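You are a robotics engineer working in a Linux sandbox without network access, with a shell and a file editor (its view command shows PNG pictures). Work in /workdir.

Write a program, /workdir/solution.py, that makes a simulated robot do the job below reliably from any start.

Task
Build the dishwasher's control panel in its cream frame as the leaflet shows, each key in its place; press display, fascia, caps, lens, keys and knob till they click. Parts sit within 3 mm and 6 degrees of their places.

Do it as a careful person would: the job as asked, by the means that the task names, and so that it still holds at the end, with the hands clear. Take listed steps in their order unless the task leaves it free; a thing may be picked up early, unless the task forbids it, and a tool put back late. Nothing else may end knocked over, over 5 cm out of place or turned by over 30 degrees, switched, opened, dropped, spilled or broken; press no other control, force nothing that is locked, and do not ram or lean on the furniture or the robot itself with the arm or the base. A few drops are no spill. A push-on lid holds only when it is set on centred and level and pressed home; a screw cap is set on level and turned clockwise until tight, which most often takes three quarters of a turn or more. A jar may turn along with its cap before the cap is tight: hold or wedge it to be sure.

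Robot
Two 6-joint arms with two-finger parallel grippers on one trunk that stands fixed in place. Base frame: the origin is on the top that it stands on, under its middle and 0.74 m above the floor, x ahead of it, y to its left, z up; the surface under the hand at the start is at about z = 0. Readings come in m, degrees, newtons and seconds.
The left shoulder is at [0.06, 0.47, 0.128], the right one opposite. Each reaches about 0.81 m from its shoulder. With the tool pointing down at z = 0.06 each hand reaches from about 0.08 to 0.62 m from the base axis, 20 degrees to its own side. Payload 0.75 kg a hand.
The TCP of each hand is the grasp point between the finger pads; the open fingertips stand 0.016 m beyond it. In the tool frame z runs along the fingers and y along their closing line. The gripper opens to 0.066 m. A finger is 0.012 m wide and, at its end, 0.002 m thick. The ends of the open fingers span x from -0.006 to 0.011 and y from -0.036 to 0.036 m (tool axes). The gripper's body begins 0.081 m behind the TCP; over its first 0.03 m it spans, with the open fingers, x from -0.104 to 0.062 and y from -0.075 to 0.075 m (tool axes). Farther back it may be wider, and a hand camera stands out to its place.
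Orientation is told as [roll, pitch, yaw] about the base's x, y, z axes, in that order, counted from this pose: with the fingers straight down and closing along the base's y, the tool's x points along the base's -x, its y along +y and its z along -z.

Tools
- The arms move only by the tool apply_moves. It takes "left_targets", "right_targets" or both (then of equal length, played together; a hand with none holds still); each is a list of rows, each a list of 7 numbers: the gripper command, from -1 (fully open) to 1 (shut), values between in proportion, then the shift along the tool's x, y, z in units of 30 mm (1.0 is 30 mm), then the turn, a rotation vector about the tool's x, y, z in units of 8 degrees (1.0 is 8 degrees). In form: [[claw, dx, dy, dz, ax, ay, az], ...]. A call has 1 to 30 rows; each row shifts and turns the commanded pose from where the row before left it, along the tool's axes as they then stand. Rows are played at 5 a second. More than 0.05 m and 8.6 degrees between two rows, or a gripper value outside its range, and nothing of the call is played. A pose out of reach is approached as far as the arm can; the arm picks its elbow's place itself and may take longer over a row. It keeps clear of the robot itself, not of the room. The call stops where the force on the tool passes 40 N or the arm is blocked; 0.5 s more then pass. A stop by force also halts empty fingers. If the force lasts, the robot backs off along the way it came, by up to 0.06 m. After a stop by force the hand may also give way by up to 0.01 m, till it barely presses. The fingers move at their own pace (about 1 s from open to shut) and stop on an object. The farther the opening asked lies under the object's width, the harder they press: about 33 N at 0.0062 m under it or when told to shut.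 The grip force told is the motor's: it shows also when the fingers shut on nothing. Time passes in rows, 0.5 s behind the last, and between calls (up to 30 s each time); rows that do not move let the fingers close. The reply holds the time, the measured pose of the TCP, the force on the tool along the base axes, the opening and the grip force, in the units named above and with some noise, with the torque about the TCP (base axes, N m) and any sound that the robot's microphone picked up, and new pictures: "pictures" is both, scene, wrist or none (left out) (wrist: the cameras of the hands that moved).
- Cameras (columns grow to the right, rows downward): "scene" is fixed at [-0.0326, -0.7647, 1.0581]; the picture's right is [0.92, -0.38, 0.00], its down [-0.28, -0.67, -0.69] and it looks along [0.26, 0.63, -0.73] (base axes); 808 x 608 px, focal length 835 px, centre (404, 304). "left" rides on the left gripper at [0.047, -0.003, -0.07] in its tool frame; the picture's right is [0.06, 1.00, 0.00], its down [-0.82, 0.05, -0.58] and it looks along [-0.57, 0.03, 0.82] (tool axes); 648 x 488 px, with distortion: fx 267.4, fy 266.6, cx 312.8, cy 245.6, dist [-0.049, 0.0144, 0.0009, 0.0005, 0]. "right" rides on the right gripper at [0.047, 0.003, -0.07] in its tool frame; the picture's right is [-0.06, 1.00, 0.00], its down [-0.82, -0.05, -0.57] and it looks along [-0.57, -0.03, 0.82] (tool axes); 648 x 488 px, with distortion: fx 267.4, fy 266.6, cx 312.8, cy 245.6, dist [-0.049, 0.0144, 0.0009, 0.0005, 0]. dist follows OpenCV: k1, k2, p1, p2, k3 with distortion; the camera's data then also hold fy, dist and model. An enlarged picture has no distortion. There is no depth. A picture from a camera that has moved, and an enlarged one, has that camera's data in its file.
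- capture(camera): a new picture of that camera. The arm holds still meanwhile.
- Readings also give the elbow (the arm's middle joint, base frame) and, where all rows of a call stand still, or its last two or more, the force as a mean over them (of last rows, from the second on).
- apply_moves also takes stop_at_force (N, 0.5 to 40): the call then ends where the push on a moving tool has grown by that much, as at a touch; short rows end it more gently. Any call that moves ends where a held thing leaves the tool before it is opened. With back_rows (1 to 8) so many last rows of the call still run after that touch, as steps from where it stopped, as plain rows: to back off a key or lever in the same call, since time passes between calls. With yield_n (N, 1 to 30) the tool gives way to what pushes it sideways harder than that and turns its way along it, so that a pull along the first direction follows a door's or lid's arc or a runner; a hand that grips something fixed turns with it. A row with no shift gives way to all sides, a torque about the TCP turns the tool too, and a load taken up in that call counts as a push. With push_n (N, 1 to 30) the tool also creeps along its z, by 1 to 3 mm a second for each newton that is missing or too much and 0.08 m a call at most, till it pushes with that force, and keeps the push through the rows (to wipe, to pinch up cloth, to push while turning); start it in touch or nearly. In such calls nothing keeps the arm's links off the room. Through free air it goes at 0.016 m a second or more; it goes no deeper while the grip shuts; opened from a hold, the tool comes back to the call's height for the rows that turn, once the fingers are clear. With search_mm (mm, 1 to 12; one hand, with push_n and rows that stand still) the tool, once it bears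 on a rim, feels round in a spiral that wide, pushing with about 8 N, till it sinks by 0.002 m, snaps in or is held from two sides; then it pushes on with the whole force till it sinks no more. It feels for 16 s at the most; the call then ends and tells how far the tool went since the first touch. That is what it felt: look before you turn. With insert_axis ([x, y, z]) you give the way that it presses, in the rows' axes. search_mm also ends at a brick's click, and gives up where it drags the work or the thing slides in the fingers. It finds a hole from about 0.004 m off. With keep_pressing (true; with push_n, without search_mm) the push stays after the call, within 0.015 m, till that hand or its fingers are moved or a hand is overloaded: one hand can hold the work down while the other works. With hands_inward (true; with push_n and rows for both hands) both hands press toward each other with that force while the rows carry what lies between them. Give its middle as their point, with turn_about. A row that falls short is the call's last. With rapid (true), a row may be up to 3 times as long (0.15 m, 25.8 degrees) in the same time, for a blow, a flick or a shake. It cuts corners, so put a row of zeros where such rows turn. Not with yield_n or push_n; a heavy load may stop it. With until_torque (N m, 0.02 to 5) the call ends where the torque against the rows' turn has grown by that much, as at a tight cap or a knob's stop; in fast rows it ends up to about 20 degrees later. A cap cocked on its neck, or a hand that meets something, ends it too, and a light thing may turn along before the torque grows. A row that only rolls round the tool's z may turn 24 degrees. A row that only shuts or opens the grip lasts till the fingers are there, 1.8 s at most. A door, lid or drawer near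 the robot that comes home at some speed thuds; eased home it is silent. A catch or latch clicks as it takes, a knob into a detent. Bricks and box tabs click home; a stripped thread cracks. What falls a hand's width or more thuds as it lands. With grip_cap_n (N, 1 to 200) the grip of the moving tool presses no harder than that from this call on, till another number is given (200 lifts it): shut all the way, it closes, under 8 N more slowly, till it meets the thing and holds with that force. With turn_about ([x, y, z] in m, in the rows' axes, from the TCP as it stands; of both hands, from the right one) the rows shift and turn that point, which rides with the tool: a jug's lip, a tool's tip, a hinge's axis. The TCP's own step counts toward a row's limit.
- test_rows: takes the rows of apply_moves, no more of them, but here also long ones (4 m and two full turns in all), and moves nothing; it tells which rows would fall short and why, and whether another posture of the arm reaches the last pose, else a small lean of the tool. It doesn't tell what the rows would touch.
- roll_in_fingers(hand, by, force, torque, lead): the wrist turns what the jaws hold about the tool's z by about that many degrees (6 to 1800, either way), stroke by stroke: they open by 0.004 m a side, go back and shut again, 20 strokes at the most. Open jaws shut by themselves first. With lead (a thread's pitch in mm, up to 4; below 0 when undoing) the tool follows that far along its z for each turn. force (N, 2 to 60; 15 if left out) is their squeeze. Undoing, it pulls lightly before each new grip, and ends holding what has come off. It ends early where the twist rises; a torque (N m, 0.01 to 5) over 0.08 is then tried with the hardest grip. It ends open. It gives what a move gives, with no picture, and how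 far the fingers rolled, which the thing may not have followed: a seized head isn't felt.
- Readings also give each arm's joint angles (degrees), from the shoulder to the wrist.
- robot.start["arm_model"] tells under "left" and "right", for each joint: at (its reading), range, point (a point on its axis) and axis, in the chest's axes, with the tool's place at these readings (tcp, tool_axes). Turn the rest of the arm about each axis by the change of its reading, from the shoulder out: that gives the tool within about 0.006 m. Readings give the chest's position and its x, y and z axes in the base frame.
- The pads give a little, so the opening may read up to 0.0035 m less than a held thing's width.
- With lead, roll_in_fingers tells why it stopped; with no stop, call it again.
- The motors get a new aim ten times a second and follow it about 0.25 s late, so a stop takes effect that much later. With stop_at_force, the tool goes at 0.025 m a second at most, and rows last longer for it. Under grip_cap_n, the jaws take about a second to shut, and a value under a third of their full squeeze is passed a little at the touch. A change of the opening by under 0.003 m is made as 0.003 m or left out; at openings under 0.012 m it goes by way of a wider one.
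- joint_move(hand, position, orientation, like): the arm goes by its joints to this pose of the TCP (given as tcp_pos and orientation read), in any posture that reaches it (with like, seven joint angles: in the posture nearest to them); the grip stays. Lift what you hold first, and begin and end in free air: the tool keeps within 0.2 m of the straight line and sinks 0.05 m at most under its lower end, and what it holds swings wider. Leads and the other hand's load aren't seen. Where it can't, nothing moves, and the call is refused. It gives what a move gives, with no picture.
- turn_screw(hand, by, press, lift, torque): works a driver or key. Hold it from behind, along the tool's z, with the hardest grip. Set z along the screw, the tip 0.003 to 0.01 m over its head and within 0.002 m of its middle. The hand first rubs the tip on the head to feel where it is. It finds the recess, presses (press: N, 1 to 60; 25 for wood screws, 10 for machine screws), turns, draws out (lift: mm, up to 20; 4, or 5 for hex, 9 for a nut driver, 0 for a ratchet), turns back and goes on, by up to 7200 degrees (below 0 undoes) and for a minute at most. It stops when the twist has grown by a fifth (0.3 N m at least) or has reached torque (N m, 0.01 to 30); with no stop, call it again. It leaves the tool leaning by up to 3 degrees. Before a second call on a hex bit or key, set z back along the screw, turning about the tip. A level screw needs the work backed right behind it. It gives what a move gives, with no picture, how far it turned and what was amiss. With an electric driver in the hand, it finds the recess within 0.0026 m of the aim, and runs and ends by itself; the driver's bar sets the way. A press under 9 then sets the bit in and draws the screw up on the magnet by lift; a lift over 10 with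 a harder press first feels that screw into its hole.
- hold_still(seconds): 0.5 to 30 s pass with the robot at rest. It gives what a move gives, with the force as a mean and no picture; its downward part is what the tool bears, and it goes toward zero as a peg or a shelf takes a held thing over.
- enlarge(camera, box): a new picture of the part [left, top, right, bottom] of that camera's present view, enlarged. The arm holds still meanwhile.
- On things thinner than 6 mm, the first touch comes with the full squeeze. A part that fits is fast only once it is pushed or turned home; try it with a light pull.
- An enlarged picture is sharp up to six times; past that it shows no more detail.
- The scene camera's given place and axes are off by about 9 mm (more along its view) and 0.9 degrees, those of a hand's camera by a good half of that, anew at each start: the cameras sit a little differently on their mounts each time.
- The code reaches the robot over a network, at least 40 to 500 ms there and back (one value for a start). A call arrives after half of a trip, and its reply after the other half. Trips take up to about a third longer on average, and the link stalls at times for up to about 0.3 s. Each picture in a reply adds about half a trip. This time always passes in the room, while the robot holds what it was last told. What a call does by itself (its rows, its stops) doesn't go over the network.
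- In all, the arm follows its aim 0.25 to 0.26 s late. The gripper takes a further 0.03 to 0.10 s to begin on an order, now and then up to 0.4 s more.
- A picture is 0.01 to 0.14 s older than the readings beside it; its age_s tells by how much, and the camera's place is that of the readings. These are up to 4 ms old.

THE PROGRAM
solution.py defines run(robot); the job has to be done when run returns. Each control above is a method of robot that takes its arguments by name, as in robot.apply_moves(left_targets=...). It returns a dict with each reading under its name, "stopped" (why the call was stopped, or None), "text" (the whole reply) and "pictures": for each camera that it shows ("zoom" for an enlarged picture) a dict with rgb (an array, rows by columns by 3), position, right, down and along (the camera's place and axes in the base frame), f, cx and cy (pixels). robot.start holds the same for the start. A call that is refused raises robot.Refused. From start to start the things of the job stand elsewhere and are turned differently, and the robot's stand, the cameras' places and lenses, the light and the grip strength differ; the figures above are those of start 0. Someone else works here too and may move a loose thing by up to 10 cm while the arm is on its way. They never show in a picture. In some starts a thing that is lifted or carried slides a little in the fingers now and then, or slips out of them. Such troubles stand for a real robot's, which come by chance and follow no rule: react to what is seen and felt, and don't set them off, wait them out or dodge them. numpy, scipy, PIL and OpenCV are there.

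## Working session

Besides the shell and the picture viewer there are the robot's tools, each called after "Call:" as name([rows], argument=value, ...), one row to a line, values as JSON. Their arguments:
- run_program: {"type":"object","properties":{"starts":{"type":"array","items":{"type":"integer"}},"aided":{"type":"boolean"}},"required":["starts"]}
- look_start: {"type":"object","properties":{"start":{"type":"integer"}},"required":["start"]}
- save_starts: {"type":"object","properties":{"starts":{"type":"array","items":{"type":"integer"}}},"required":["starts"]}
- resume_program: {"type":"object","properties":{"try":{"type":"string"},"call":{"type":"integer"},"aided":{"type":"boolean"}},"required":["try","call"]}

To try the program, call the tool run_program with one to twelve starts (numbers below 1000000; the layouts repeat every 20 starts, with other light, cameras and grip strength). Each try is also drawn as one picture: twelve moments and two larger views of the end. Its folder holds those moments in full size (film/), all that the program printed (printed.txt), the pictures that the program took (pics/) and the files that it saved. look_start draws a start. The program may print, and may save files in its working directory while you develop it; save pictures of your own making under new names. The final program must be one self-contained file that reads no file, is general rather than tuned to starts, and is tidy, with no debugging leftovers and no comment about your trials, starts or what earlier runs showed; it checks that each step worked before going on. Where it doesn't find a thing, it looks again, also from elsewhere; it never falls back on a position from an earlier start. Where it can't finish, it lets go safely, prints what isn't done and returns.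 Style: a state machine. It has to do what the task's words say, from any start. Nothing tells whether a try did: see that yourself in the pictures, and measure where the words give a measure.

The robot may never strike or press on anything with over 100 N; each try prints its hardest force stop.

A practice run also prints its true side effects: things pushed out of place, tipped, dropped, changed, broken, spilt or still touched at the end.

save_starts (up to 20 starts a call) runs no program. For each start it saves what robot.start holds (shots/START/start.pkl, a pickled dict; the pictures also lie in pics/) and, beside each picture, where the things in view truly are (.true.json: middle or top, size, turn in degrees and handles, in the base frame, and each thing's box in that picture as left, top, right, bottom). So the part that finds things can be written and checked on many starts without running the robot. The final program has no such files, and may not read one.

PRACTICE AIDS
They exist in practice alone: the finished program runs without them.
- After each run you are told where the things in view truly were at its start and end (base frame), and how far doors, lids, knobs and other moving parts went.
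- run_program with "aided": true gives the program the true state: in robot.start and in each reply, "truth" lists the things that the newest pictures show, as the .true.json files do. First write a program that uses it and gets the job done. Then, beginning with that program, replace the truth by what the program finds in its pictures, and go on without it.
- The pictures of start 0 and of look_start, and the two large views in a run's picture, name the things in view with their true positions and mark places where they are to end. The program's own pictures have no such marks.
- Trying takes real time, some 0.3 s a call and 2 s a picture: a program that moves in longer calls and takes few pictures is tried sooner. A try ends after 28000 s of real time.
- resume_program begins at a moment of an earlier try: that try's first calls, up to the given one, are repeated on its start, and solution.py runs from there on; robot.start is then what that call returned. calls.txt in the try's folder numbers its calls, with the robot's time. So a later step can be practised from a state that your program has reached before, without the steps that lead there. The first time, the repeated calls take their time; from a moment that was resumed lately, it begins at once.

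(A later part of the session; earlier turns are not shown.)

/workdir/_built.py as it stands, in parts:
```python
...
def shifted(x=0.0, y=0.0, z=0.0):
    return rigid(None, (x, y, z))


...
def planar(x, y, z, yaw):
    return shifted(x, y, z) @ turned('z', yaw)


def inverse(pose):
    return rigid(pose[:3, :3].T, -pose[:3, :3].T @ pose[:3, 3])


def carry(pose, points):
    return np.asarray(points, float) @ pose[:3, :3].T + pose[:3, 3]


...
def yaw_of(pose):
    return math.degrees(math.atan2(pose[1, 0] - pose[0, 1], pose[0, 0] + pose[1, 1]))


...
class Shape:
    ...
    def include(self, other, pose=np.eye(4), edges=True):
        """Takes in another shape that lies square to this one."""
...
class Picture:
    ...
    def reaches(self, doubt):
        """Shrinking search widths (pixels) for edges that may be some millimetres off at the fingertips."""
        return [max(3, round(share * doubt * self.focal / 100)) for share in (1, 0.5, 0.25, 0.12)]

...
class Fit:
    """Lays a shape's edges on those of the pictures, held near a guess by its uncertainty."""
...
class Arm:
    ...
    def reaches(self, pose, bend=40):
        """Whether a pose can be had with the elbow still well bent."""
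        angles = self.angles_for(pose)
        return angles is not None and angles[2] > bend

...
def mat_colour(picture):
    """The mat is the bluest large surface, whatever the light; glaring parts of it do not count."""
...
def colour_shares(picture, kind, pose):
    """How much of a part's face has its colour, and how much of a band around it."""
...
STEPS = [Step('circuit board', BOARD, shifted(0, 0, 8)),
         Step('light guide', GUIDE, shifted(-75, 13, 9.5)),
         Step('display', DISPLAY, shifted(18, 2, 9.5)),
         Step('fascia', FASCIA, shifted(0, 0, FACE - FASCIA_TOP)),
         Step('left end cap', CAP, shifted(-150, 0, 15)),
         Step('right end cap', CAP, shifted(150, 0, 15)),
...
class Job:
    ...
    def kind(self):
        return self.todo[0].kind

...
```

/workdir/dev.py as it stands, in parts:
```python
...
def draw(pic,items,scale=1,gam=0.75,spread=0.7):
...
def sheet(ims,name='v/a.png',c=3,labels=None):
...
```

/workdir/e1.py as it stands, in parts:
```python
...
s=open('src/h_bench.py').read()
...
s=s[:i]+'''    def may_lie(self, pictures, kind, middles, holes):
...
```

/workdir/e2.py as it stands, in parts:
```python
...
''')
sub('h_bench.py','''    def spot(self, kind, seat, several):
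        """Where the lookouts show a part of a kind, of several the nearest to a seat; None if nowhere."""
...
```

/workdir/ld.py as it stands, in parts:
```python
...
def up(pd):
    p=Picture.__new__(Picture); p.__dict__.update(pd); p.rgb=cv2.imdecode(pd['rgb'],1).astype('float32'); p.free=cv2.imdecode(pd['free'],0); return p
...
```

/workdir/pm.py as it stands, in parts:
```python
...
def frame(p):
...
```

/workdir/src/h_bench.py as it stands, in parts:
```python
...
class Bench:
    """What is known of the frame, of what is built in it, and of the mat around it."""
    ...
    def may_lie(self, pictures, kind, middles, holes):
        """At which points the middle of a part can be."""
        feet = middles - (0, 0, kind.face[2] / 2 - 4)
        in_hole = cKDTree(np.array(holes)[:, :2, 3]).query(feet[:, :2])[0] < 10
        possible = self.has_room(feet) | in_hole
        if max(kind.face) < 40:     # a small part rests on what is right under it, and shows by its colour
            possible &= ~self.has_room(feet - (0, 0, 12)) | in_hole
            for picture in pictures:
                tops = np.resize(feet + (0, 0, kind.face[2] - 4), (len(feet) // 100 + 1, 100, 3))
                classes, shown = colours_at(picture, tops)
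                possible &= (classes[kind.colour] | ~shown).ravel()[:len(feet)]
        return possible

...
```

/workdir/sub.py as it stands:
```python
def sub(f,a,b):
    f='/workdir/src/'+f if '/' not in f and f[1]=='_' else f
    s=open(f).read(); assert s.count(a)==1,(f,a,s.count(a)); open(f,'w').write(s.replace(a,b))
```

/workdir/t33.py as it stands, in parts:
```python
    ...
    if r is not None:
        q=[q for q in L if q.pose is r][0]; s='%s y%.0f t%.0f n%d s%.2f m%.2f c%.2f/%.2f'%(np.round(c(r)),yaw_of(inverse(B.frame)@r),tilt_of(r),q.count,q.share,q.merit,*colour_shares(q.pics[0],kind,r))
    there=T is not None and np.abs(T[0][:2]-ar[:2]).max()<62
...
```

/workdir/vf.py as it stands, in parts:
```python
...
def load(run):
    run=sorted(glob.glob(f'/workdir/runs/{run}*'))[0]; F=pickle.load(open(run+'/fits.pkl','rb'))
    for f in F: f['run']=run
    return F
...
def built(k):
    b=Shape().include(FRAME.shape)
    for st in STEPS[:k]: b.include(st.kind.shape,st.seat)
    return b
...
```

```bash
cd /workdir && cat src/b_vision.py src/c_models.py
```

```text
# ---------------------------------------------------------------- edge models


class Shape:
    """A rigid thing as points along its edges, and the solids that may hide them."""

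    def __init__(self, spacing=1.5, fewest=1):
        self.spacing, self.fewest = spacing, fewest
        self.rows = np.zeros((0, 14))   # point, tangent, rounding, two face normals, edge number
        self.boxes, self.drums = [], []

    def _add(self, points, tangents, rounding=0.0, faces=((0, 0, 0), (0, 0, 0))):
        count = len(points)
        number = self.rows[-1, 13] + 1 if len(self.rows) else 0
        columns = [points, tangents, [rounding], faces[0], faces[1], [number]]
        rows = np.hstack([np.broadcast_to(c, (count, np.shape(c)[-1])) for c in columns])
        self.rows = np.vstack([self.rows, rows])

    def line(self, a, b, rounding=0.0, faces=((0, 0, 0), (0, 0, 0))):
        a, b = np.array(a, float), np.array(b, float)
        length = np.linalg.norm(b - a)
        count = max(self.fewest, int(length / self.spacing - 0.637))
        steps = (np.arange(count) + 1.0) / (count + 1)
        self._add(a + steps[:, None] * (b - a), (b - a) / length, rounding, faces)

    def rectangle(self, x, y, length, width, z):
        corners = [(x + i * length / 2, y + j * width / 2, z)
                   for i, j in ((-1, -1), (1, -1), (1, 1), (-1, 1))]
        for k in range(4):
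            self.line(corners[k - 1], corners[k])

    def circle(self, x, y, radius, z, side=0):
        """A level circle; with a side of 1 or -1 it shows only where its outer or inner wall does."""
        count = max(8, int(2 * math.pi * radius / self.spacing + 0.137))
        angle = np.arange(count) * 2 * math.pi / count
        outward = np.c_[np.cos(angle), np.sin(angle), np.zeros(count)]
        self._add((x, y, z) + radius * outward, np.cross((0, 0, 1), outward), 0.0, [side * outward] * 2)

    def solid(self, x, y, length, width, bottom, top):
        self.boxes.append([[x - length / 2, y - width / 2, bottom], [x + length / 2, y + width / 2, top]])

    def drum(self, x, y, radius, bottom, top):
        self.drums.append([x, y, radius, bottom, top])

    def block(self, x, y, length, width, bottom, top, rounding=0.0):
        """A box with its twelve edges; rounded edges count only where they form the outline."""
        middle = np.array([x, y, (bottom + top) / 2])
        half = np.array([length, width, top - bottom]) / 2 - rounding
        self.boxes.append([middle - half - 0.6 * rounding, middle + half + 0.6 * rounding])
        axes = np.eye(3)
        for k in range(3):
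            for i, j in ((-1, -1), (1, -1), (1, 1), (-1, 1)):
                faces = (i * axes[k - 1], j * axes[k - 2])
                centre = middle + (faces[0] + faces[1]) * half
                self.line(centre - axes[k] * half, centre + axes[k] * half, rounding, faces)

    def include(self, other, pose=np.eye(4), edges=True):
        """Takes in another shape that lies square to this one."""
        if edges:
            rows = other.rows.copy()
            rows[:, :3] = carry(pose, rows[:, :3])
            for k in (3, 7, 10):
                rows[:, k:k + 3] = rows[:, k:k + 3] @ pose[:3, :3].T
            rows[:, 13] += self.rows[-1, 13] + 1 if len(self.rows) else 0
            self.rows = np.vstack([self.rows, rows])
        self.boxes += [np.sort(carry(pose, box), axis=0) for box in other.boxes]
        for x, y, radius, bottom, top in other.drums:
            foot = carry(pose, (x, y, bottom))
            self.drum(foot[0], foot[1], radius, foot[2], foot[2] + top - bottom)
        return self

    def hides(self, points, eye, margin=-0.06):
        """Which points a solid, grown by the margin, hides from the eye."""
        ray = eye - points
        ray[np.abs(ray) < 1e-9] = 1e-9
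        hidden = np.zeros(len(points), bool)
        if self.boxes:
            boxes = np.array(self.boxes)
            low = (boxes[None, :, 0] - margin - points[:, None]) / ray[:, None]
            high = (boxes[None, :, 1] + margin - points[:, None]) / ray[:, None]
            enter = np.maximum(np.minimum(low, high).max(2), 0)
            leave = np.minimum(np.maximum(low, high).min(2), 1)
            hidden |= (enter < leave).any(1)
        for x, y, radius, bottom, top in self.drums:
            span = np.sort((np.array([bottom - margin, top + margin]) - points[:, 2:]) / ray[:, 2:], 1)
            enter, leave = np.maximum(span[:, 0], 0), np.minimum(span[:, 1], 1)
            offset = points[:, :2] - (x, y)
            nearest = -(offset * ray[:, :2]).sum(1) / (ray[:, :2] ** 2).sum(1)
            nearest = np.clip(nearest, enter, leave)
            gap = np.linalg.norm(offset + nearest[:, None] * ray[:, :2], axis=1)
            hidden |= (enter < leave) & (gap < radius + margin)
        return hidden

    def outline(self, eye):
        """All edge points as the eye would see them, and which of them it does see."""
        points, tangents, rounding = self.rows[:, :3], self.rows[:, 3:6], self.rows[:, 6]
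        first, second = self.rows[:, 7:10], self.rows[:, 10:13]
        ray = eye - points
        outward = unit(np.cross(tangents, ray))
        outward *= np.sign((outward * (first + second)).sum(1))[:, None]
        points = points + rounding[:, None] * outward
        facing = np.array([(ray * first).sum(1), (ray * second).sum(1)])
        seen = np.where(rounding == 0, facing.max(0) >= 0, facing.prod(0) < 0)
        return points, seen & ~self.hides(points, eye)


# ---------------------------------------------------------------- pictures


class Picture:
    """One picture as an ideal pinhole view, with the camera's pose as the robot reads it."""

    def __init__(self, data):
        axes = np.array([data['right'], data['down'], data['along']], float).T
        self.pose = rigid(Rotation.from_matrix(axes).as_matrix(), 1000 * np.array(data['position']))
        self.focal = float(data['f'])
        self.centre = np.array([data['cx'], data['cy']], float) - 0.5
        rgb = np.ascontiguousarray(data['rgb'])
        if 'dist' in data:
            lens = np.array([[self.focal, 0, self.centre[0]], [0, data['fy'], self.centre[1]], [0, 0, 1]])
            ideal = lens.copy()
            ideal[1, 1] = self.focal
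            rgb = cv2.undistort(rgb, lens, np.array(data['dist'], float), None, ideal)
        self.rgb = cv2.GaussianBlur(rgb.astype(np.float32), (0, 0), 0.6)
        self.size = np.array(rgb.shape[1::-1])
        self.free = np.ones(rgb.shape[:2], np.uint8)    # 0 where the fingers are in the way

    def duplicate(self):
        other = copy.copy(self)
        other.free = self.free.copy()
        return other

    def blank(self, outline):
        """Marks a polygon, given in the camera's axes, as being in the way."""
        corners = np.round(self.project(outline)).astype(np.int32)
        cv2.fillPoly(self.free, [corners], 0)
        cv2.polylines(self.free, [corners], True, 0, 5 + int(self.focal / 90))

    def grain(self, blur):
        """The direction of the edges, as doubled angles that count by their clearness, and where it is known."""
        across, down = (cv2.Sobel(self.rgb, cv2.CV_32F, *order) / 8 for order in ((1, 0), (0, 1)))
        terms = [(across * across).sum(2), (down * down).sum(2), (across * down).sum(2)]
        xx, yy, xy = np.array(terms) / (terms[0] + terms[1] + 16)
        return cv2.GaussianBlur(np.dstack([xx - yy, 2 * xy, np.ones_like(xx)]) * self.free[..., None], (0, 0), blur)

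    def reaches(self, doubt):
        """Shrinking search widths (pixels) for edges that may be some millimetres off at the fingertips."""
        return [max(3, round(share * doubt * self.focal / 100)) for share in (1, 0.5, 0.25, 0.12)]

    def project(self, points):
        """Pixels of points that are given in the camera's axes."""
        return self.centre + self.focal * points[..., :2] / np.maximum(points[..., 2:], 1.0)

    def shows(self, pixels, border=4):
        inside = ((pixels >= border) & (pixels <= self.size - 1 - border)).all(-1)
        index = np.clip(np.round(pixels), 0, self.size - 1).astype(int)
        return inside & (self.free[index[..., 1], index[..., 0]] > 0)

    def colours(self, pixels):
        pixels = np.asarray(pixels, np.float32)
        return cv2.remap(self.rgb, pixels, None, cv2.INTER_LINEAR, borderMode=cv2.BORDER_REPLICATE)

    def contrast(self, pixels, normals, reach):
        """The colour gradient across each edge point, from -reach to reach pixels."""
        across = np.arange(-reach - 2, reach + 3)[None, :, None] * normals[:, None]
        along = normals[:, None, ::-1] * (1, -1)
        profile = sum(self.colours(pixels[:, None] + across + k * along) for k in (-3, -1.5, 0, 1.5, 3)) / 5
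        return np.linalg.norm(profile[:, 2:] - profile[:, :-2], axis=2) / 2


class Trace:
    """The visible edge points of a shape in one picture, and the picture's edges near them."""

    def __init__(self, picture, shape, pose, reach, blockers=()):
        self.picture = picture
        view = inverse(picture.pose) @ pose
        eye = inverse(view)[:3, 3]
        points, seen = shape.outline(eye)
        ahead = carry(view, points)
        pixels = picture.project(ahead)
        seen &= (ahead[:, 2] > 20) & picture.shows(pixels)
        for other, other_pose in blockers:
            into = inverse(other_pose) @ pose
            seen[seen] = ~other.hides(carry(into, points[seen]), carry(into, eye), 0.7)
        along = picture.project(carry(view, points + 0.1 * shape.rows[:, 3:6])) - pixels
        seen &= np.linalg.norm(along, axis=1) > 0.025 * picture.focal / np.maximum(ahead[:, 2], 1)
        normals = unit(along)[:, ::-1] * (1, -1)
        index = np.flatnonzero(seen)
        index = index[~self._crowded(pixels[index], normals[index], shape.rows[index, 13])]
        self.points, self.edges = points[index], shape.rows[index, 13]
        self.pixels, self.normals = pixels[index], normals[index]
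        self.offsets = self.strengths = np.zeros((len(index), 1))
        if len(index):
            self._search(reach)

    @staticmethod
    def _crowded(pixels, normals, edges):
        """Points whose edge runs too close to another one to be told from it."""
        crowded = np.zeros(len(pixels), bool)
        if len(pixels) > 1:
            a, b = cKDTree(pixels).query_pairs(7.0, output_type='ndarray').T
            parallel = np.abs((normals[a] * normals[b]).sum(1)) > 0.9
            close = np.abs(((pixels[a] - pixels[b]) * normals[a]).sum(1)) < 2.2
            clash = parallel & close & (edges[a] != edges[b])
            crowded[a[clash]] = crowded[b[clash]] = True
        return crowded

    def _search(self, reach):
        gradient = self.picture.contrast(self.pixels, self.normals, reach)
        left, middle, right = gradient[:, :-2], gradient[:, 1:-1], gradient[:, 2:]
        peak = (middle >= left) & (middle > right) & (middle > 1.5)
        self.strengths = np.where(peak, middle, 0)
        bend = np.minimum(left - 2 * middle + right, -1e-6)
        self.offsets = np.arange(-reach, reach + 1) + np.clip(0.5 * (left - right) / bend, -0.5, 0.5)

    def misses(self, pose, spread):
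        """Each point's distance (pixels) from its likeliest picture edge, its weight and its slopes."""
        view = inverse(self.picture.pose) @ pose
        ahead = carry(view, self.points)
        moved = ((self.picture.project(ahead) - self.pixels) * self.normals).sum(1)
        gaps = moved[:, None] - self.offsets
        merit = np.sqrt(self.strengths) * np.exp(-0.5 * np.minimum((gaps / (1.5 * spread)) ** 2, 50))
        rows, best = np.arange(len(gaps)), merit.argmax(1)
        miss, strength = gaps[rows, best], self.strengths[rows, best]
        weight = np.minimum(strength / 6, 1) * np.maximum(1 - (miss / (3 * spread)) ** 2, 0) ** 2
        push = np.c_[self.normals, -(self.normals * ahead[:, :2]).sum(1) / ahead[:, 2]]
        push = (push * self.picture.focal / ahead[:, 2:]) @ view[:3, :3]
        return miss, weight, np.c_[push, np.radians(np.cross(self.points, push))]

    def evidence(self, pose, spread):
        """The normal equations for the pose, allowing that each edge as a whole is a little off."""
        miss, weight, slopes = self.misses(pose, spread)
        terms, weight = np.c_[slopes, miss], weight / max(spread, 1.5) ** 2
        on_edge = (self.edges == np.unique(self.edges)[:, None]) * weight
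        sums, totals = on_edge @ terms, on_edge.sum(1)
        bias = 0.25 ** 2 + 0.08 ** 2 * (on_edge @ np.square(slopes[:, :3]).sum(1)) / np.maximum(totals, 1e-9)
        return (terms.T * weight) @ terms - (sums.T / (1 / bias + totals)) @ sums

    def hits(self, pose):
        """How clearly, from 0 to 1, each point lies on an edge of the picture."""
        tolerance = max(1.0, self.picture.focal / 500)
        miss, weight, _ = self.misses(pose, 0.6 * tolerance)
        return weight * (weight > 0.1) * (np.abs(miss) < tolerance)


def edge_merits(picture, grain, shape, poses):
    """How well a shape's edges lie on the picture's, for many poses that look much like the middle one."""
    trace = Trace(picture, shape, poses[len(poses) // 2], 1)
    if not len(trace.points):
        return np.zeros(len(poses))
    step = max(1, round(len(trace.points) / (60 if len(poses) > 10000 else 200)))
    points, (nx, ny) = trace.points[::step].astype(np.float32), trace.normals[::step].T
    merits = []
    for views in np.array_split((inverse(picture.pose) @ poses).astype(np.float32), len(poses) // 2000 + 1):
        ahead = points @ views[:, :3, :3].transpose(0, 2, 1) + views[:, None, :3, 3]
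        met = cv2.remap(grain, picture.project(ahead).astype(np.float32), None, cv2.INTER_NEAREST)
        known = np.maximum(met[..., 2].sum(1), max(0.7 * len(points), 30))
        merits.append((met[..., 0] @ (nx * nx - ny * ny) + met[..., 1] @ (2 * nx * ny)) / known)
    return np.concatenate(merits)


def likely_poses(pictures, shape, groups, blur=0.004, allowed=True):
    """The best allowed pose out of each group of poses, the likeliest first; the blur is an angle."""
    grains = [picture.grain(blur * picture.focal) for picture in pictures]
    found = []
    for poses in groups:
        merits = allowed * sum(edge_merits(picture, grain, shape, poses) for picture, grain in zip(pictures, grains))
        found.append((merits.max(), poses[merits.argmax()].copy()))
    return [pose for _, pose in sorted(found, key=lambda pair: -pair[0])]


class Fit:
    """Lays a shape's edges on those of the pictures, held near a guess by its uncertainty."""

    def __init__(self, pictures, shape, guess, doubt, reaches=(8, 4, 3), blockers=(), start=None):
        self.pose = guess if start is None else start
        prior = np.diag(1 / np.square(doubt)) if np.ndim(doubt) == 1 else np.linalg.inv(doubt)
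        for reach in reaches:
            traces = [Trace(picture, shape, self.pose, reach, blockers) for picture in pictures]
            for spread in np.maximum(reach * np.array([0.5, 0.35, 0.25, 0.18]), 0.6):
                terms = sum(trace.evidence(self.pose, spread) for trace in traces)
                information = terms[:6, :6] + prior
                pull = terms[:6, 6] + prior @ twist_of(inverse(guess) @ self.pose)
                self.pose = self.pose @ pose_of(-np.linalg.solve(information, pull))
        self.covariance = np.linalg.inv(information)
        self.change = twist_of(inverse(guess) @ self.pose)
        self.strain = math.sqrt(self.change @ prior @ self.change)
        hits = np.concatenate([trace.hits(self.pose) for trace in traces])
        self.count, self.share = len(hits), np.count_nonzero(hits) / max(len(hits), 1)
        self.merit = (self.share + hits.sum() / max(len(hits), 1)) / 2


def best_fit(picture, shape, groups, doubt, blockers=()):
    """The best of the fits that begin at the likeliest poses."""
    starts = likely_poses([picture], shape, groups)[:3]
    fits = [Fit([picture], shape, start, doubt, picture.reaches(2), blockers) for start in starts]
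    return max(fits, key=lambda fit: fit.merit)


# ---------------------------------------------------------------- the kit's parts
# Each part's origin is the middle of its foot; x runs along the panel, toward the knob.

KEY_PLACES = (-119, -88, -62, -36, 70)
KEY_ROW = -9
PINS = ((-129, -17), (58, -17))
SHAFT = 110
FASCIA_TOP = 15.7


def frame_shape():
    shape = Shape(2.0)
    shape.solid(0, 0, 320, 58, 0, 3)
    for i in (-1, 1):
        for x, half in ((160, 29), (157.1, 26), (143.5, 26), (137.7, 26)):
            shape.line((i * x, -half, 22), (i * x, half, 22))
        shape.solid(i * 158.55, 0, 2.9, 58, 0, 22)
        shape.solid(i * 140.6, 0, 5.8, 52, 0, 22)
        for rib in (35, 115):
            shape.solid(i * rib, 0, 4, 52, 0, 8)
            for side in (-2, 2):
                shape.line((i * rib + side, -26, 8), (i * rib + side, 26, 8))
        for j in (-1, 1):
            shape.solid(i * 89.15, j * 27.55, 141.7, 2.9, 0, 22)
            for a, b, y in ((18.3, 160, 29), (18.3, 137.7, 26.1), (143.5, 157.1, 26.1)):
                shape.line((i * a, j * y, 22), (i * b, j * y, 22))
            for y in (29, 26.1):
                shape.line((i * 18.3, j * y, 3), (i * 18.3, j * y, 22))
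            shape.line((i * 18.3, j * 29, 22), (i * 18.3, j * 26.1, 22))
        shape.line((-18.3, i * 29, 3), (18.3, i * 29, 3))
        shape.line((-125, i * 29, 0), (125, i * 29, 0))
    return shape


def board_shape():
    shape, top = Shape(), 1.5
    shape.block(0, 0, 270, 46, 0, top)
    for x, y in PINS:
        shape.circle(x, y, 2.5, top)
    for x, y, length, width in ((-75, 13, 97.1, 10.1), (18, 2, 57.1, 23.1)):
        shape.rectangle(x, y, length, width, top + 4)
        shape.rectangle(x, y, length + 4, width + 4, top + 4)
        for i in (-1, 1):
            shape.solid(x + i * (length / 2 + 1), y, 2, width + 4, top, top + 4)
            shape.solid(x, y + i * (width / 2 + 1), length + 4, 2, top, top + 4)
    pieces = [(x, KEY_ROW, 8, 8, 4.3) for x in KEY_PLACES] + [(SHAFT, 0, 13.7, 13.7, 7.5)]
    for x, y, length, width, height in pieces:
        shape.rectangle(x, y, length, width, top + height)
        shape.solid(x, y, length, width, top, top + height)
    posts = [(x, KEY_ROW, 1.8, 10) for x in KEY_PLACES] + [(SHAFT, 0, 3, 38.5), (88, 12, 4, 9), (90, -13, 3, 7)]
    for x, y, radius, height in posts:
        shape.drum(x, y, radius, top, top + height)
    return shape


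def fascia_shape():
    """The plate is solid but for the window, through which the display shows."""
    shape, top = Shape(), FASCIA_TOP
    shape.block(0, 0, 279, 58, top - 7, top)
    shape.boxes.clear()
    for low, length, width in ((top - 9, 56, 22), (top - 7, 67, 31)):
        high = top - 7 if low < top - 7 else top
        for a, b in ((-139.5, 18 - length / 2), (18 + length / 2, 139.5)):
            shape.solid((a + b) / 2, 0, b - a, 58, low, high)
        for a, b in ((-29, 2 - width / 2), (2 + width / 2, 29)):
            shape.solid(0, (a + b) / 2, 279, b - a, low, high)
        shape.rectangle(18, 2, length, width, high)
    for x in KEY_PLACES:
        shape.rectangle(x, KEY_ROW, 21, 15, top)
    for x in (-115, -88.4, -61.6, -35):
        shape.circle(x, 13, 1.95, top + 0.4)
    shape.circle(SHAFT, 0, 15.8, top + 4.5)
    shape.circle(SHAFT, 0, 4.85, top + 4.5)
    shape.drum(SHAFT, 0, 15.8, top, top + 4.5)
    return shape


def block_shape(length, width, bottom, top, rounding=0.0):
    shape = Shape(1.0)
    shape.block(0, 0, length, width, bottom, top, rounding)
    return shape


def guide_shape():
    """Only its short ends tell where it lies lengthwise, so they get nearly as many points as its sides."""
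    shape = Shape(2.0, fewest=24)
    shape.block(0, 0, 96, 9, 0, 8)
    for x in (-40, -13.3, 13.3, 40):
        shape.drum(x, 0, 2.5, 8, 12)
    return shape


def key_shape():
    shape = block_shape(20, 14, 5, 14, 1.8)
    shape.block(0, 0, 20, 14, 1, 7, 0.01)
    shape.solid(0, 0, 20, 10.4, 1, 12.2)
    shape.solid(0, 0, 16.4, 14, 1, 12.2)
    return shape


def cap_shape():
    """Polished: its sides mirror the mat, and a gleam runs along each upper edge."""
    shape = block_shape(19.8, 57.5, 7.5, 17, 2.2)
    for i in (-1, 1):
        shape.line((i * 9.69, -26.5, 15.73), (i * 9.69, 26.5, 15.73), faces=[(i, 0, 0)] * 2)
    return shape


def ring_shape():
    shape = Shape(1.0)
    shape.circle(0, 0, 22.7, 6.2)
    shape.circle(0, 0, 16.3, 6.2)
    return shape


def knob_shape():
    shape = Shape(1.0)
    shape.circle(0, 0, 15.9, 18)
    shape.circle(0, 0, 17.3, 16.4, side=1)
    shape.circle(0, 0, 18, 0, side=1)
    shape.drum(0, 0, 15.8, 0, 18)
    shape.drum(0, 0, 17.2, 0, 16.3)
    return shape


@dataclass(frozen=True, eq=False)
class Kind:
    name: str
    shape: Shape
    face: tuple             # length, width and height of what shows from above
    colour: str
    tips: float = 0.0       # the fingertips' height over its foot when it is held
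    entry: float = 0.0      # how far over its seat it meets the rim of its hole
    period: float = 180.0   # the turn after which it is the same again; 0 if it is round
    rest: float = 0.0       # its foot's height over the mat where it is laid out
    bore: float = 0.0       # the width of the hole in its face
    press: float = 0.0      # a first force to press it home with; 0 if it does not click
    spots: tuple = ((0, 0),)    # where on its face to press or feel it
    brim: float = 0.0       # how much sooner than at its entry it may graze a neighbour

    def corners(self, pose, margin=0.0):
        length, width, height = self.face
        signs = np.array(list(itertools.product((-1, 1), (-1, 1), (0, 1))))
        return carry(pose, signs * (length / 2 + margin, width / 2 + margin, height))

    def depths(self, x, y):
        """How far inside its face points lie."""
        length, width, _ = self.face
        if self.period:
            return np.minimum(length / 2 - np.abs(x), width / 2 - np.abs(y))
        radius = np.hypot(x, y)
        return np.minimum(width / 2 - radius, radius - self.bore / 2 if self.bore else np.inf)


FRAME = Kind('frame', frame_shape(), (320, 58, 22), 'light')
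BOARD = Kind('circuit board', board_shape(), (270, 46, 1.5), 'green', -3.0, 6.0, period=360, rest=8,
             spots=((-103.5, KEY_ROW), (18, 2)))
GUIDE = Kind('light guide', guide_shape(), (96, 9, 8), 'light', 3.5, 4.0, spots=((-26.7, 0), (26.7, 0)))
DISPLAY = Kind('display', block_shape(56, 22, 1.0, 11.2), (56, 22, 11.2), 'dim', 5.5, 4.0, press=16)
FASCIA = Kind('fascia', fascia_shape(), (279, 58, FASCIA_TOP), 'grey', 8.0, 6.0, period=360, press=24,
              spots=((-25, 4),))
CAP = Kind('end cap', cap_shape(), (20, 58, 17), 'grey', 9.5, 7.0, press=16, brim=2.7)
LENS = Kind('lens', block_shape(66, 30, 0, 9), (66, 30, 9), 'amber', 4.5, 7.0, press=16)
POWER_KEY, OPTION_KEY, START_KEY = (
    Kind(name, key_shape(), (20, 14, 14), colour, 8.0, 7.0, press=12)
    for name, colour in (('power key', 'red'), ('option key', 'light'), ('start key', 'green')))
RING = Kind('dial ring', ring_shape(), (46, 46, 6.4), 'grey', 1.5, 4.5, period=0, bore=33,
            spots=((0, 19.5), (-17, -10), (17, -10)))
KNOB = Kind('knob', knob_shape(), (36, 36, 18), 'grey', 8.0, 8.0, period=0, press=14)


def finger_corners(opening, side):
    """A finger's outline in the hand's camera, from the middle of the tips, far edge first."""
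    y = opening / 2 - 0.1
    corners = [(-16, y + 3.06, -30), (-5.1, y, 0), (5.1, y, 0), (5.1, y + 1.2, 0), (9.4, y + 12.1, -23)]
    return np.array(corners) * (1, side, 1)


def finger_shape(opening):
    shape = Shape(1.0)
    for side in (-1, 1):
        corners = finger_corners(opening, side)
        for k in (0, 1, 3):
            shape.line(corners[k], corners[k + 1])
    return shape


def finger_shadow(opening, side):
    """A polygon that covers a whole finger as the hand's camera sees it."""
    corners = finger_corners(opening, side)
    root, out = corners[1] + 3 * (corners[0] - corners[1]), (0, 300 * side, 0)
    return np.vstack([root, corners[1:], corners[-1] + out, root + out])
```

```bash
cd /workdir && cat sub.py ld.py && ls runs/*/hunt*.pkl | wc -l && ls runs/*/hunt*.pkl | cut -d/ -f2 | sort | uniq -c && cat dbg.py
```

```text
def sub(f,a,b):
    f='/workdir/src/'+f if '/' not in f and f[1]=='_' else f
    s=open(f).read(); assert s.count(a)==1,(f,a,s.count(a)); open(f,'w').write(s.replace(a,b))
from dev import *
def up(pd):
    p=Picture.__new__(Picture); p.__dict__.update(pd); p.rgb=cv2.imdecode(pd['rgb'],1).astype('float32'); p.free=cv2.imdecode(pd['free'],0); return p
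def bench_of(f):
    d=pickle.load(open(f,'rb')); B=Bench(None); B.__dict__.update(d['bench']); B.lookouts=[up(p) for p in B.lookouts]
    for st in STEPS[:d['done']]: B.built.include(st.kind.shape,st.seat)
    return B,d
112
      9 020_start16
      8 020_start17
      7 020_start18
      4 020_start19
      4 021_start20
     10 021_start21
      2 021_start22
      1 021_start25
      4 021_start26
      1 021_start27
      1 021_start28
      1 024_start29
      3 024_start33
      1 024_start34
      1 024_start43
     11 025_start44
     19 025_start45
     14 025_start46
     11 025_start47

# ======================= development wrapper
import pickle, io, os, base64, time as _time
np.set_printoptions(precision=2,suppress=True,linewidth=200)
LOG=open('log.txt','w'); FITS=[]; NCALL=[0]; CLOCK=[0]; JOB=[None]; STATE=['']
def log(*a): __import__('builtins').print(f'[{NCALL[0]} {CLOCK[0]:.0f}s]',*a,file=LOG,flush=True)
NAMES={'circuit board':'circuit board','light guide':'light guide','display':'display module','fascia':'panel fascia','end cap':'end cap','lens':'display lens','power key':'power key','option key':'option key','start key':'start key','dial ring':'dial ring','knob':'programme knob'}
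TF=[None];LAST=[None];LM=['']
def truth(T):
    J=JOB[0]
    for t in T:
        if t['name']=='panel frame': TF[0]=planar(1000*t['centre'][0],1000*t['centre'][1],22,t['yaw'])
    if TF[0] is None or not J.todo: return
    st=J.todo[0]; c=[]
    for t in T:
        if t['name']==NAMES[st.kind.name]:
            p=carry(inverse(TF[0]@st.seat),1000*np.array(t['centre'])); c.append((np.linalg.norm(p),p,t))
    LAST[0]=[t for _,_,t in c]
    if STATE[0] in('search','look_near','approach'):
        if c and J.lying is not None:
            _,p,t=min(c,key=lambda q:np.linalg.norm(1000*np.array(q[2]['centre'][:2])-J.lying[:2,3])); m=('   LOST',carry(inverse(TF[0]),1000*np.array(t['centre'])),'yaw',round(t['yaw']-yaw_of(TF[0])),'tilt',t['tilt'])
            if str(m)!=LM[0]: log(*m)
            LM[0]=str(m)
    elif c:
        _,p,t=min(c,key=lambda q:q[0]); log('   TRUE %.1f %.1f foot %.1f top %.1f'%(p[0],p[1],*(1000*np.array(t['foot_top_z'])-22-st.seat[2,3])),'yaw',round(t['yaw']-yaw_of(TF[0]),2),'tilt',t['tilt'])
class Spy:
    def __init__(s,r): s._r=r; s.start=r.start; s.Refused=r.Refused
    def __getattr__(s,n):
        def f(**k):
            NCALL[0]+=1; r=getattr(s._r,n)(**k); CLOCK[0]=r.get('clock',CLOCK[0])
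            if r.get('truth') and r.get('pictures') and STATE[0]!='survey': truth(r['truth'])
            extra=[l for l in r['text'].split('\n') if l.strip() and not l.startswith(('left joints','right joints','truth','stops so far','left_','right_','clock','chest','picture'))]
            if n not in('capture','enlarge') and extra: log('   SAYS',' | '.join(extra).replace('the commanded pose is now the measured one','').replace('(the readings are from after the stop)',''))
            return r
        return f
_fi=Fit.__init__
def _fit(s,pictures,shape,guess,doubt,reaches=(8,4,3),blockers=(),start=None):
    _fi(s,pictures,shape,guess,doubt,reaches,blockers,start)
    if STATE[0]=='survey' or len(pictures)>1: return
    p=pictures[0]
    if not hasattr(p,'n'):
        p.n=p.call; cv2.imwrite(f'p{p.n:04d}.jpg',np.round(p.rgb).astype('uint8')[:,:,::-1],[cv2.IMWRITE_JPEG_QUALITY,97])
    J=JOB[0]; name='built' if shape is J.bench.built else 'part'
    FITS.append(dict(n=p.n,state=STATE[0],step=len(STEPS)-len(J.todo),what=name,pic={k:(np.packbits(v) if k=='free' else v) for k,v in vars(p).items() if k!='rgb'},guess=guess,pose=s.pose,doubt=doubt,share=s.share,count=s.count,blockers=[b[1] for b in blockers],hand=J.arm.pose,frame=J.bench.frame,opening=J.arm.opening))
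    log(f'   fit {name} p{p.n} n={s.count} share={s.share:.2f} moved',twist_of(inverse(guess)@s.pose),'strain %.1f'%s.strain)
Fit.__init__=_fit
_placed=Arm.placed
def _plc(a,d):
    p=_placed(a,d); p.call=NCALL[0]; return p
Arm.placed=_plc
_play=Arm.play
def _pl(a,aims):
    r=_play(a,aims); J=JOB[0]; o=''
    if STATE[0] in VERBOSE and J.todo and len(aims):
        t=twist_of(inverse(J.seat)@a.pose@(J.held if J.held is not None else inverse(shifted(z=J.kind.face[2])@J.grip.turn)))
        log('   play',len(aims),o or '',t,'F',a.force,'open %.0f'%a.opening)
    return r
Arm.play=_pl
VERBOSE=('align','insert','press','feel')
_me=Job.measure
def _mea(J,*a,**k):
    r=_me(J,*a,**k); log('   EST',twist_of(inverse(J.seat)@J.arm.pose@J.held),'held',twist_of(J.grip.pose@J.held)); return r
Job.measure=_mea
_fm=Job.feel_mat
def _fma(J):
    z=J.lying[2,3]; _fm(J); log('   MAT seen %.1f felt %.1f'%(z-22,J.lying[2,3]-22),J.arm.force)
Job.feel_mat=_fma
def _pk(p): return {**vars(p),'rgb':cv2.imencode('.jpg',np.round(p.rgb).astype('uint8'),[cv2.IMWRITE_JPEG_QUALITY,95])[1],'free':cv2.imencode('.png',p.free)[1]}
def _up(pd):
    p=Picture.__new__(Picture); p.__dict__.update(pd); p.rgb=cv2.imdecode(pd['rgb'],1).astype('float32'); p.free=cv2.imdecode(pd['free'],0); return p
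def _dump(J):
    d={k:v for k,v in vars(J).items() if k not in('start','bench','todo','arms','arm','grip','survey')}
    d['arms']=[{k:(vars(v) if k=='chain' else v) for k,v in vars(a).items() if k!='robot'} for a in J.arms]
    d['arm']=J.arms.index(J.arm); d['done']=len(STEPS)-len(J.todo); d['call']=NCALL[0]; d['grip']=J.grip and vars(J.grip); B=J.bench
    d['bench']=dict(site=B.site,frame=B.frame,doubt=B.doubt,lookouts=[_pk(p) for p in B.lookouts],ruled_out=[])
    return pickle.dumps(d)
def _load(robot,b):
    d=pickle.loads(b); J=Job.__new__(Job); done=d.pop('done'); NCALL[0]=d.pop('call'); J.__dict__.update(d); J.arms=[]
    for ad in d['arms']:
        a=Arm.__new__(Arm); a.__dict__.update(ad); a.robot=robot; a.chain=Chain.__new__(Chain); a.chain.__dict__.update(ad['chain']); J.arms.append(a)
    J.bench=B=Bench(None); B.__dict__.update(d['bench']); B.lookouts=[_up(p) for p in B.lookouts]; J.grip=J.grip and Grip(**J.grip)
    J.arm=J.arms[d['arm']]; J.todo=STEPS[done:]
    for st in STEPS[:done]: B.built.include(st.kind.shape,st.seat)
    return J
_hunt=Bench.hunt
def _hu(B,pictures,kind,around,holes):
    t0=_time.process_time(); r=_hunt(B,pictures,kind,around,holes); J=JOB[0]
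    pickle.dump(dict(pics=[_pk(p) for p in pictures],step=len(STEPS)-len(J.todo),around=around,frame=B.frame,truth=LAST[0],tf=TF[0],found=r),open(f'hunt{NCALL[0]:04d}.pkl','wb'))
    log('   HUNT',None if r is None else (carry(inverse(B.frame)@r,(0,0,kind.face[2]/2)),'yaw %.0f tilt %.0f'%(yaw_of(inverse(B.frame)@r),tilt_of(r))),'%.0fs'%(_time.process_time()-t0)); return r
Bench.hunt=_hu
_cs=colour_shares
def colour_shares(p,k,pose):
    r=_cs(p,k,pose); log('   colour %.2f %.2f'%tuple(r)); return r
_mv=Arm.move
def _mov(a,*g,**k):
    _mv(a,*g,**k); m=np.linalg.norm((a.pose-g[-1])[:3,3])
    if m>9 and not k.get('touching'): log('   MISS %.0f'%m,(a.pose-g[-1])[:3,3])
Arm.move=_mov
# emulated drops: DROPS = share of steps in which the fingers open at a random moment of the carry
import random as _rnd
DROP=dict(step=None,left=None)
_ca=Arm._call
def _cal(a,control,**k):
    J=JOB[0]; key=a.side+'_targets'
    if DROPS and control=='apply_moves' and J and J.held is not None and STATE[0] in('bring','align','set_down'):
        n=len(STEPS)-len(J.todo)
        if DROP['step']!=n:
            _rnd.seed(int(1e6*abs(a.told[0,3]))); DROP.update(step=n,left=_rnd.choice(DROPAT) if n in DROPS else None,leg=0)
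        f=__import__('sys')._getframe(); names=[]
        while f: names.append(f.f_code.co_name); f=f.f_back
        if DROP['left'] is not None and 'carry_to' in names:
            DROP['leg']+=1; rows=k[key]
            if DROP['leg']>=DROP['left'] and (STATE[0]=='bring' or DROP['left']==1):
                cut=_rnd.randint(max(1,len(rows)//4),max(1,len(rows)-2)); DROP['left']=None; op=claw_for(J.grip.width+6)
                rows=rows[:cut]+[[op]+r[1:] for r in rows[cut:cut+2]]; log('   DROP at row',cut,'of',len(k[key]))
                _ca(a,control,**{key:rows}); r=_ca(a,control,**{key:[[1,0,0,0,0,0,0]]}); r['stopped']='dropped on purpose'; return r
    return _ca(a,control,**k)
Arm._call=_cal
# emulated bad insertions: BAD = {step: how many times}
_ins=Job.insert
def _insert(J):
    n=len(STEPS)-len(J.todo)
    if BAD.get(n,0)>0:
        BAD[n]-=1; _rnd.seed(int(1e6*abs(J.arm.told[0,3]))); a=_rnd.uniform(0,6.283); r=_rnd.choice((1.5,2.5,4,7)); off=(r*math.cos(a),0.6*r*math.sin(a)); log('   DROP bad insert',np.array(off))
        J.arm.move(shifted(*J.seat[:3,:2]@off)@J.over_seat(J.kind.entry-2),pace=3,touching=True); J.let_go(); return 'check'
    return _ins(J)
Job.insert=_insert
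_to=Job.touch
def _touch(J,*a):
    r=_to(J,*a); log('   FELT %.1f'%r[1]); return r
Job.touch=_touch
def _wrap(name):
    f=getattr(Job,name)
    def g(J):
        STATE[0]=name
        if name in('find','recover','bring'): open(f's{NCALL[0]:04d}_{name}.pkl','wb').write(_dump(J))
        log(name.upper(),J.todo[0].name if J.todo else '',J.arm.side)
        if name=='find' and len(STEPS)-len(J.todo)>=UPTO: return 'park'
        try: return f(J)
        except Trouble as t: raise
    setattr(Job,name,g)
for _n in STATES: _wrap(_n)
def run(robot):
    robot=Spy(robot)
    if RESUME: J=_load(robot,base64.b64decode(RESUME)); first=J.survey; J.survey=lambda:FIRST
    else: J=Job(robot)
    JOB[0]=J
    global print
    import builtins; _p=builtins.print; print=lambda *a:(log('PRINT',*a),_p(*[str(x)[:70] for x in a]))
    try: J.run()
    finally:
        pickle.dump(FITS,open('fits.pkl','wb')); log('friction',[a.friction for a in J.arms])
```

```bash
cd /workdir && python3 - <<'E'
from sub import sub
sub('h_bench.py','''        in_hole = cKDTree(np.array(holes)[:, :2, 3]).query(feet[:, :2])[0] < 10
''','''        holes = np.array(holes)[:, :3, 3]
        in_hole = (cKDTree(holes[:, :2]).query(feet[:, :2])[0] < 10) & (feet[:, 2] > holes[0, 2] + 1)
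''')
E
cat dev.py | head -20; (python3 t33.py 0 020 021 024 025 > o1.txt 2>&1 &) ; sleep 3; timeout 560 python3 t33.py 1 020 021 024 025 > o2.txt 2>&1; sleep 10; cat o1.txt o2.txt | cut -c1-5 | sort | uniq -c; cat o1.txt o2.txt | grep -v '^ok\|^none' | sort -k2
```

```text
import glob,pickle,sys,os
def load_src(upto=None):
    code=''.join(open(f).read() for f in sorted(glob.glob('/workdir/src/*.py')) if upto is None or os.path.basename(f)[0]<=upto)
    open('/workdir/_built.py','w').write(code)
load_src()
from _built import *
def draw(pic,items,scale=1,gam=0.75,spread=0.7):
    im=(255*(np.clip(pic.rgb,0,255)/255.)**gam).astype('uint8')[:,:,::-1].copy()
    im[pic.free==0]=(im[pic.free==0]*0.6+np.array([60,0,40])).astype('uint8')
    if scale!=1: im=cv2.resize(im,None,fx=scale,fy=scale,interpolation=cv2.INTER_CUBIC)
    for it in items:
        sh,pose=it[:2]
        t=Trace(pic,sh,pose,3,it[2] if len(it)>2 else ())
        if not len(t.points): continue
        for p,h in zip(t.pixels,t.hits(pose)):
            cv2.circle(im,tuple(int(v) for v in ((p+0.5)*scale-0.5)*16),16,(0,255,255) if h else (0,0,255),-1,cv2.LINE_AA,4)
    return im
def sheet(ims,name='v/a.png',c=3,labels=None):
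    H=max(i.shape[0] for i in ims);W=max(i.shape[1] for i in ims); out=[]
    for k,i in enumerate(ims):
      9 FALSE
     17 miss 
     27 none 
     52 ok   
miss  020_17/0121 light g true [-77.  64.   6.] y-0 t0 now None 14s
miss  020_17/0129 light g true [-77.  64.   6.] y-0 t0 now None 14s
miss  020_17/0147 light g true [-77.  64.   6.] y-0 t0 now None 15s
miss  020_18/0134 light g true [-76.  41.   6.] y1 t0 now None 15s
miss  020_18/0142 light g true [-76.  41.   6.] y1 t0 now None 14s
miss  020_18/0160 light g true [-76.  41.   6.] y1 t0 now None 14s
miss  025_45/0352 lens true [12. 57.  5.] y1 t0 now None 18s
miss  025_45/0439 power k true [ 8. 65.  7.] y-2 t0 now None 7s
miss  025_45/0492 option  true [86. 64.  7.] y-1 t0 now None 7s
miss  025_45/0623 option  true [-38.  67.   7.] y-1 t0 now None 8s
miss  025_45/0746 dial ri true [115.  48.  18.] y-1 t45 now None 2s
miss  025_45/0827 knob true [114.  47.   9.] y-1 t0 now None 2s
miss  025_45/0840 knob true [114.  47.   9.] y-1 t0 now None 2s
miss  025_45/0849 knob true [114.  47.   9.] y-1 t0 now None 2s
miss  025_46/0252 end cap true [-156.   45.   21.] y1 t34 now None 9s
miss  025_46/0264 end cap true [-156.   45.   21.] y1 t34 now None 9s
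miss  025_47/0387 lens true [17. 53.  5.] y8 t180 now None 16s
FALSE 025_44/0345 end cap true [154.  55.  15.] y-0 t17 now [150.  -1.  12.] y0 t23 n119 s0.92 m0.90 c0.58/0.83 11s
FALSE 025_44/0354 end cap true [154.  55.  15.] y-0 t17 now [149.  -1.   8.] y0 t14 n206 s0.87 m0.83 c0.53/0.85 3s
FALSE 025_44/0360 end cap true [154.  55.  15.] y-0 t17 now [149.  -1.  11.] y0 t24 n168 s0.90 m0.88 c0.57/0.82 11s
FALSE 025_46/0239 end cap true [-154.   45.   21.] y-0 t35 now [-151.   -1.   21.] y-1 t10 n145 s0.75 m0.70 c0.70/0.74 2s
FALSE 025_46/0258 end cap true [-156.   45.   21.] y1 t34 now [-150.   -1.   11.] y-0 t23 n161 s0.83 m0.78 c0.61/0.61 9s
FALSE 025_46/0278 end cap true [-156.   45.   21.] y1 t34 now [-151.    2.    9.] y0 t3 n165 s0.96 m0.93 c0.55/0.56 9s
FALSE 025_46/0357 end cap true [230.   2.  10.] y2 t90 now [215.   1.  15.] y-4 t2 n354 s0.80 m0.75 c0.88/0.33 3s
FALSE 025_46/0373 end cap true [230.   2.  10.] y2 t90 now [153.   0.  15.] y-0 t19 n130 s0.95 m0.93 c0.89/0.78 11s
FALSE 025_46/0388 end cap true [230.   2.  10.] y2 t90 now [150.  -1.  13.] y0 t11 n200 s0.87 m0.85 c0.89/0.82 3s
```

```bash
cd /workdir && python3 - <<'E'
from sub import sub
sub('h_bench.py','''        holes = np.array(holes)[:, :3, 3]
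        in_hole = (cKDTree(holes[:, :2]).query(feet[:, :2])[0] < 10) & (feet[:, 2] > holes[0, 2] + 1)
''','''        in_hole = cKDTree(np.array(holes)[:, :2, 3]).query(feet[:, :2])[0] < 10
''')
E
cat > t34.py <<'E'
# why a hunt misses: fit from the truth
from ld import *
ims=[];labs=[]
for a in sys.argv[1:]:
    r,n=a.split('/'); f=f"runs/{r.replace('_','_start')}/hunt{n}.pkl"
    d=pickle.load(open(f,'rb')); B=Bench(d['frame']); k=d['step']; kind=STEPS[k].kind
    for st in STEPS[:k]: B.built.include(st.kind.shape,st.seat)
    holes=[B.frame@s.seat for s in STEPS[k:] if s.kind.face==kind.face]
    ar=carry(inverse(B.frame),d['around'][:3,3])
    T=[(carry(inverse(d['tf']),1000*np.array(t['centre'])),t['yaw']-yaw_of(d['tf']),t['tilt']) for t in d['truth'] or []]
    T=min(T,key=lambda t:np.linalg.norm(t[0][:2]-ar[:2]))
    pose=B.frame@planar(*T[0],T[1])@shifted(z=-kind.face[2]/2)
    pics=[up(p) for p in d['pics']]
    print(a,kind.name,'around',np.round(ar),'true',np.round(T[0]))
    for bl in (),[(B.built,B.frame)]:
        q=Fit(pics,kind.shape,pose,(3,3,4,10,10,5),pics[0].reaches(4),bl)
        print('  n%d s%.2f'%(q.count,q.share),np.round(q.change,1),[np.round(colour_shares(p,kind,q.pose),2) for p in pics],B.may_lie(pics,kind,carry(q.pose,[(0,0,kind.face[2]/2)]),holes),[np.round(mat_colour(p)) for p in pics])
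    for p in pics: ims.append(draw(p,[(kind.shape,q.pose)],0.6)); labs.append(a)
sheet(ims,c=4,labels=labs)
E
python3 t34.py 020_17/0121 020_18/0134 025_45/0352 025_45/0439 025_45/0492 025_45/0827
```

```text
020_17/0121 light guide around [-76.  32.  -0.] true [-77.  64.   6.]
  n277 s0.44 [  0.4  -1.    2.3   2.1 -17.7  -2.5] [array([1.  , 0.06]), array([0.12, 0.1 ])] [ True] [array([100., 130., 145.], dtype=float32), array([106., 138., 157.], dtype=float32)]
  n277 s0.44 [  0.4  -1.    2.3   2.1 -17.7  -2.5] [array([1.  , 0.06]), array([0.12, 0.1 ])] [ True] [array([100., 130., 145.], dtype=float32), array([106., 138., 157.], dtype=float32)]
020_18/0134 light guide around [-75.  15.  -0.] true [-76.  41.   6.]
  n248 s0.53 [-2.   1.5 -1.6  7.5 -2.9 -0.1] [array([0.99, 0.08]), array([0.24, 0.25])] [ True] [array([110., 139., 150.], dtype=float32), array([116., 147., 161.], dtype=float32)]
  n286 s0.71 [-1.7  0.9 -1.6  2.4 -2.  -0.1] [array([0.99, 0.07]), array([0.23, 0.24])] [ True] [array([110., 139., 150.], dtype=float32), array([116., 147., 161.], dtype=float32)]
025_45/0352 lens around [18. -1. -0.] true [12. 57.  5.]
  n389 s0.67 [ 0.5 -0.1 -1.2  6.3  0.7  0. ] [array([1., 0.]), array([1., 0.])] [ True] [array([184., 214., 228.], dtype=float32), array([171., 198., 212.], dtype=float32)]
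  n420 s0.76 [ 0.5 -0.4 -1.1 -0.4  0.3 -0.1] [array([1., 0.]), array([1., 0.])] [ True] [array([184., 214., 228.], dtype=float32), array([171., 198., 212.], dtype=float32)]
025_45/0439 power key around [-49.  64.  -0.] true [ 8. 65.  7.]
  n82 s0.98 [ 2.1  0.  -1.6 -0.6 -6.3 -1.7] [array([0.2 , 0.03]), array([1., 0.])] [False] [array([176., 203., 214.], dtype=float32), array([179., 207., 218.], dtype=float32)]
  n82 s0.98 [ 2.1  0.  -1.6 -0.6 -6.3 -1.7] [array([0.2 , 0.03]), array([1., 0.])] [False] [array([176., 203., 214.], dtype=float32), array([179., 207., 218.], dtype=float32)]
025_45/0492 option key around [85. 64. -0.] true [86. 64.  7.]
  n107 s0.73 [-0.1  0.8  1.   4.9  0.8  0.9] [array([0.96, 0.  ]), array([0.01, 0.  ])] [False] [array([175., 203., 215.], dtype=float32), array([176., 204., 216.], dtype=float32)]
  n107 s0.73 [-0.1  0.8  1.   4.9  0.8  0.9] [array([0.96, 0.  ]), array([0.01, 0.  ])] [False] [array([175., 203., 215.], dtype=float32), array([176., 204., 216.], dtype=float32)]
025_45/0827 knob around [113.   1.  -1.] true [114.  47.   9.]
  n392 s0.70 [-0.9 -0.5  1.  -1.7 -0.1  0.7] [array([0.97, 0.3 ]), array([0.96, 0.32])] [ True] [array([169., 207., 226.], dtype=float32), array([164., 199., 217.], dtype=float32)]
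  n245 s0.87 [-0.9 -0.3  1.  -1.1  0.1  2.1] [array([0.97, 0.3 ]), array([0.96, 0.32])] [ True] [array([169., 207., 226.], dtype=float32), array([164., 199., 217.], dtype=float32)]
```

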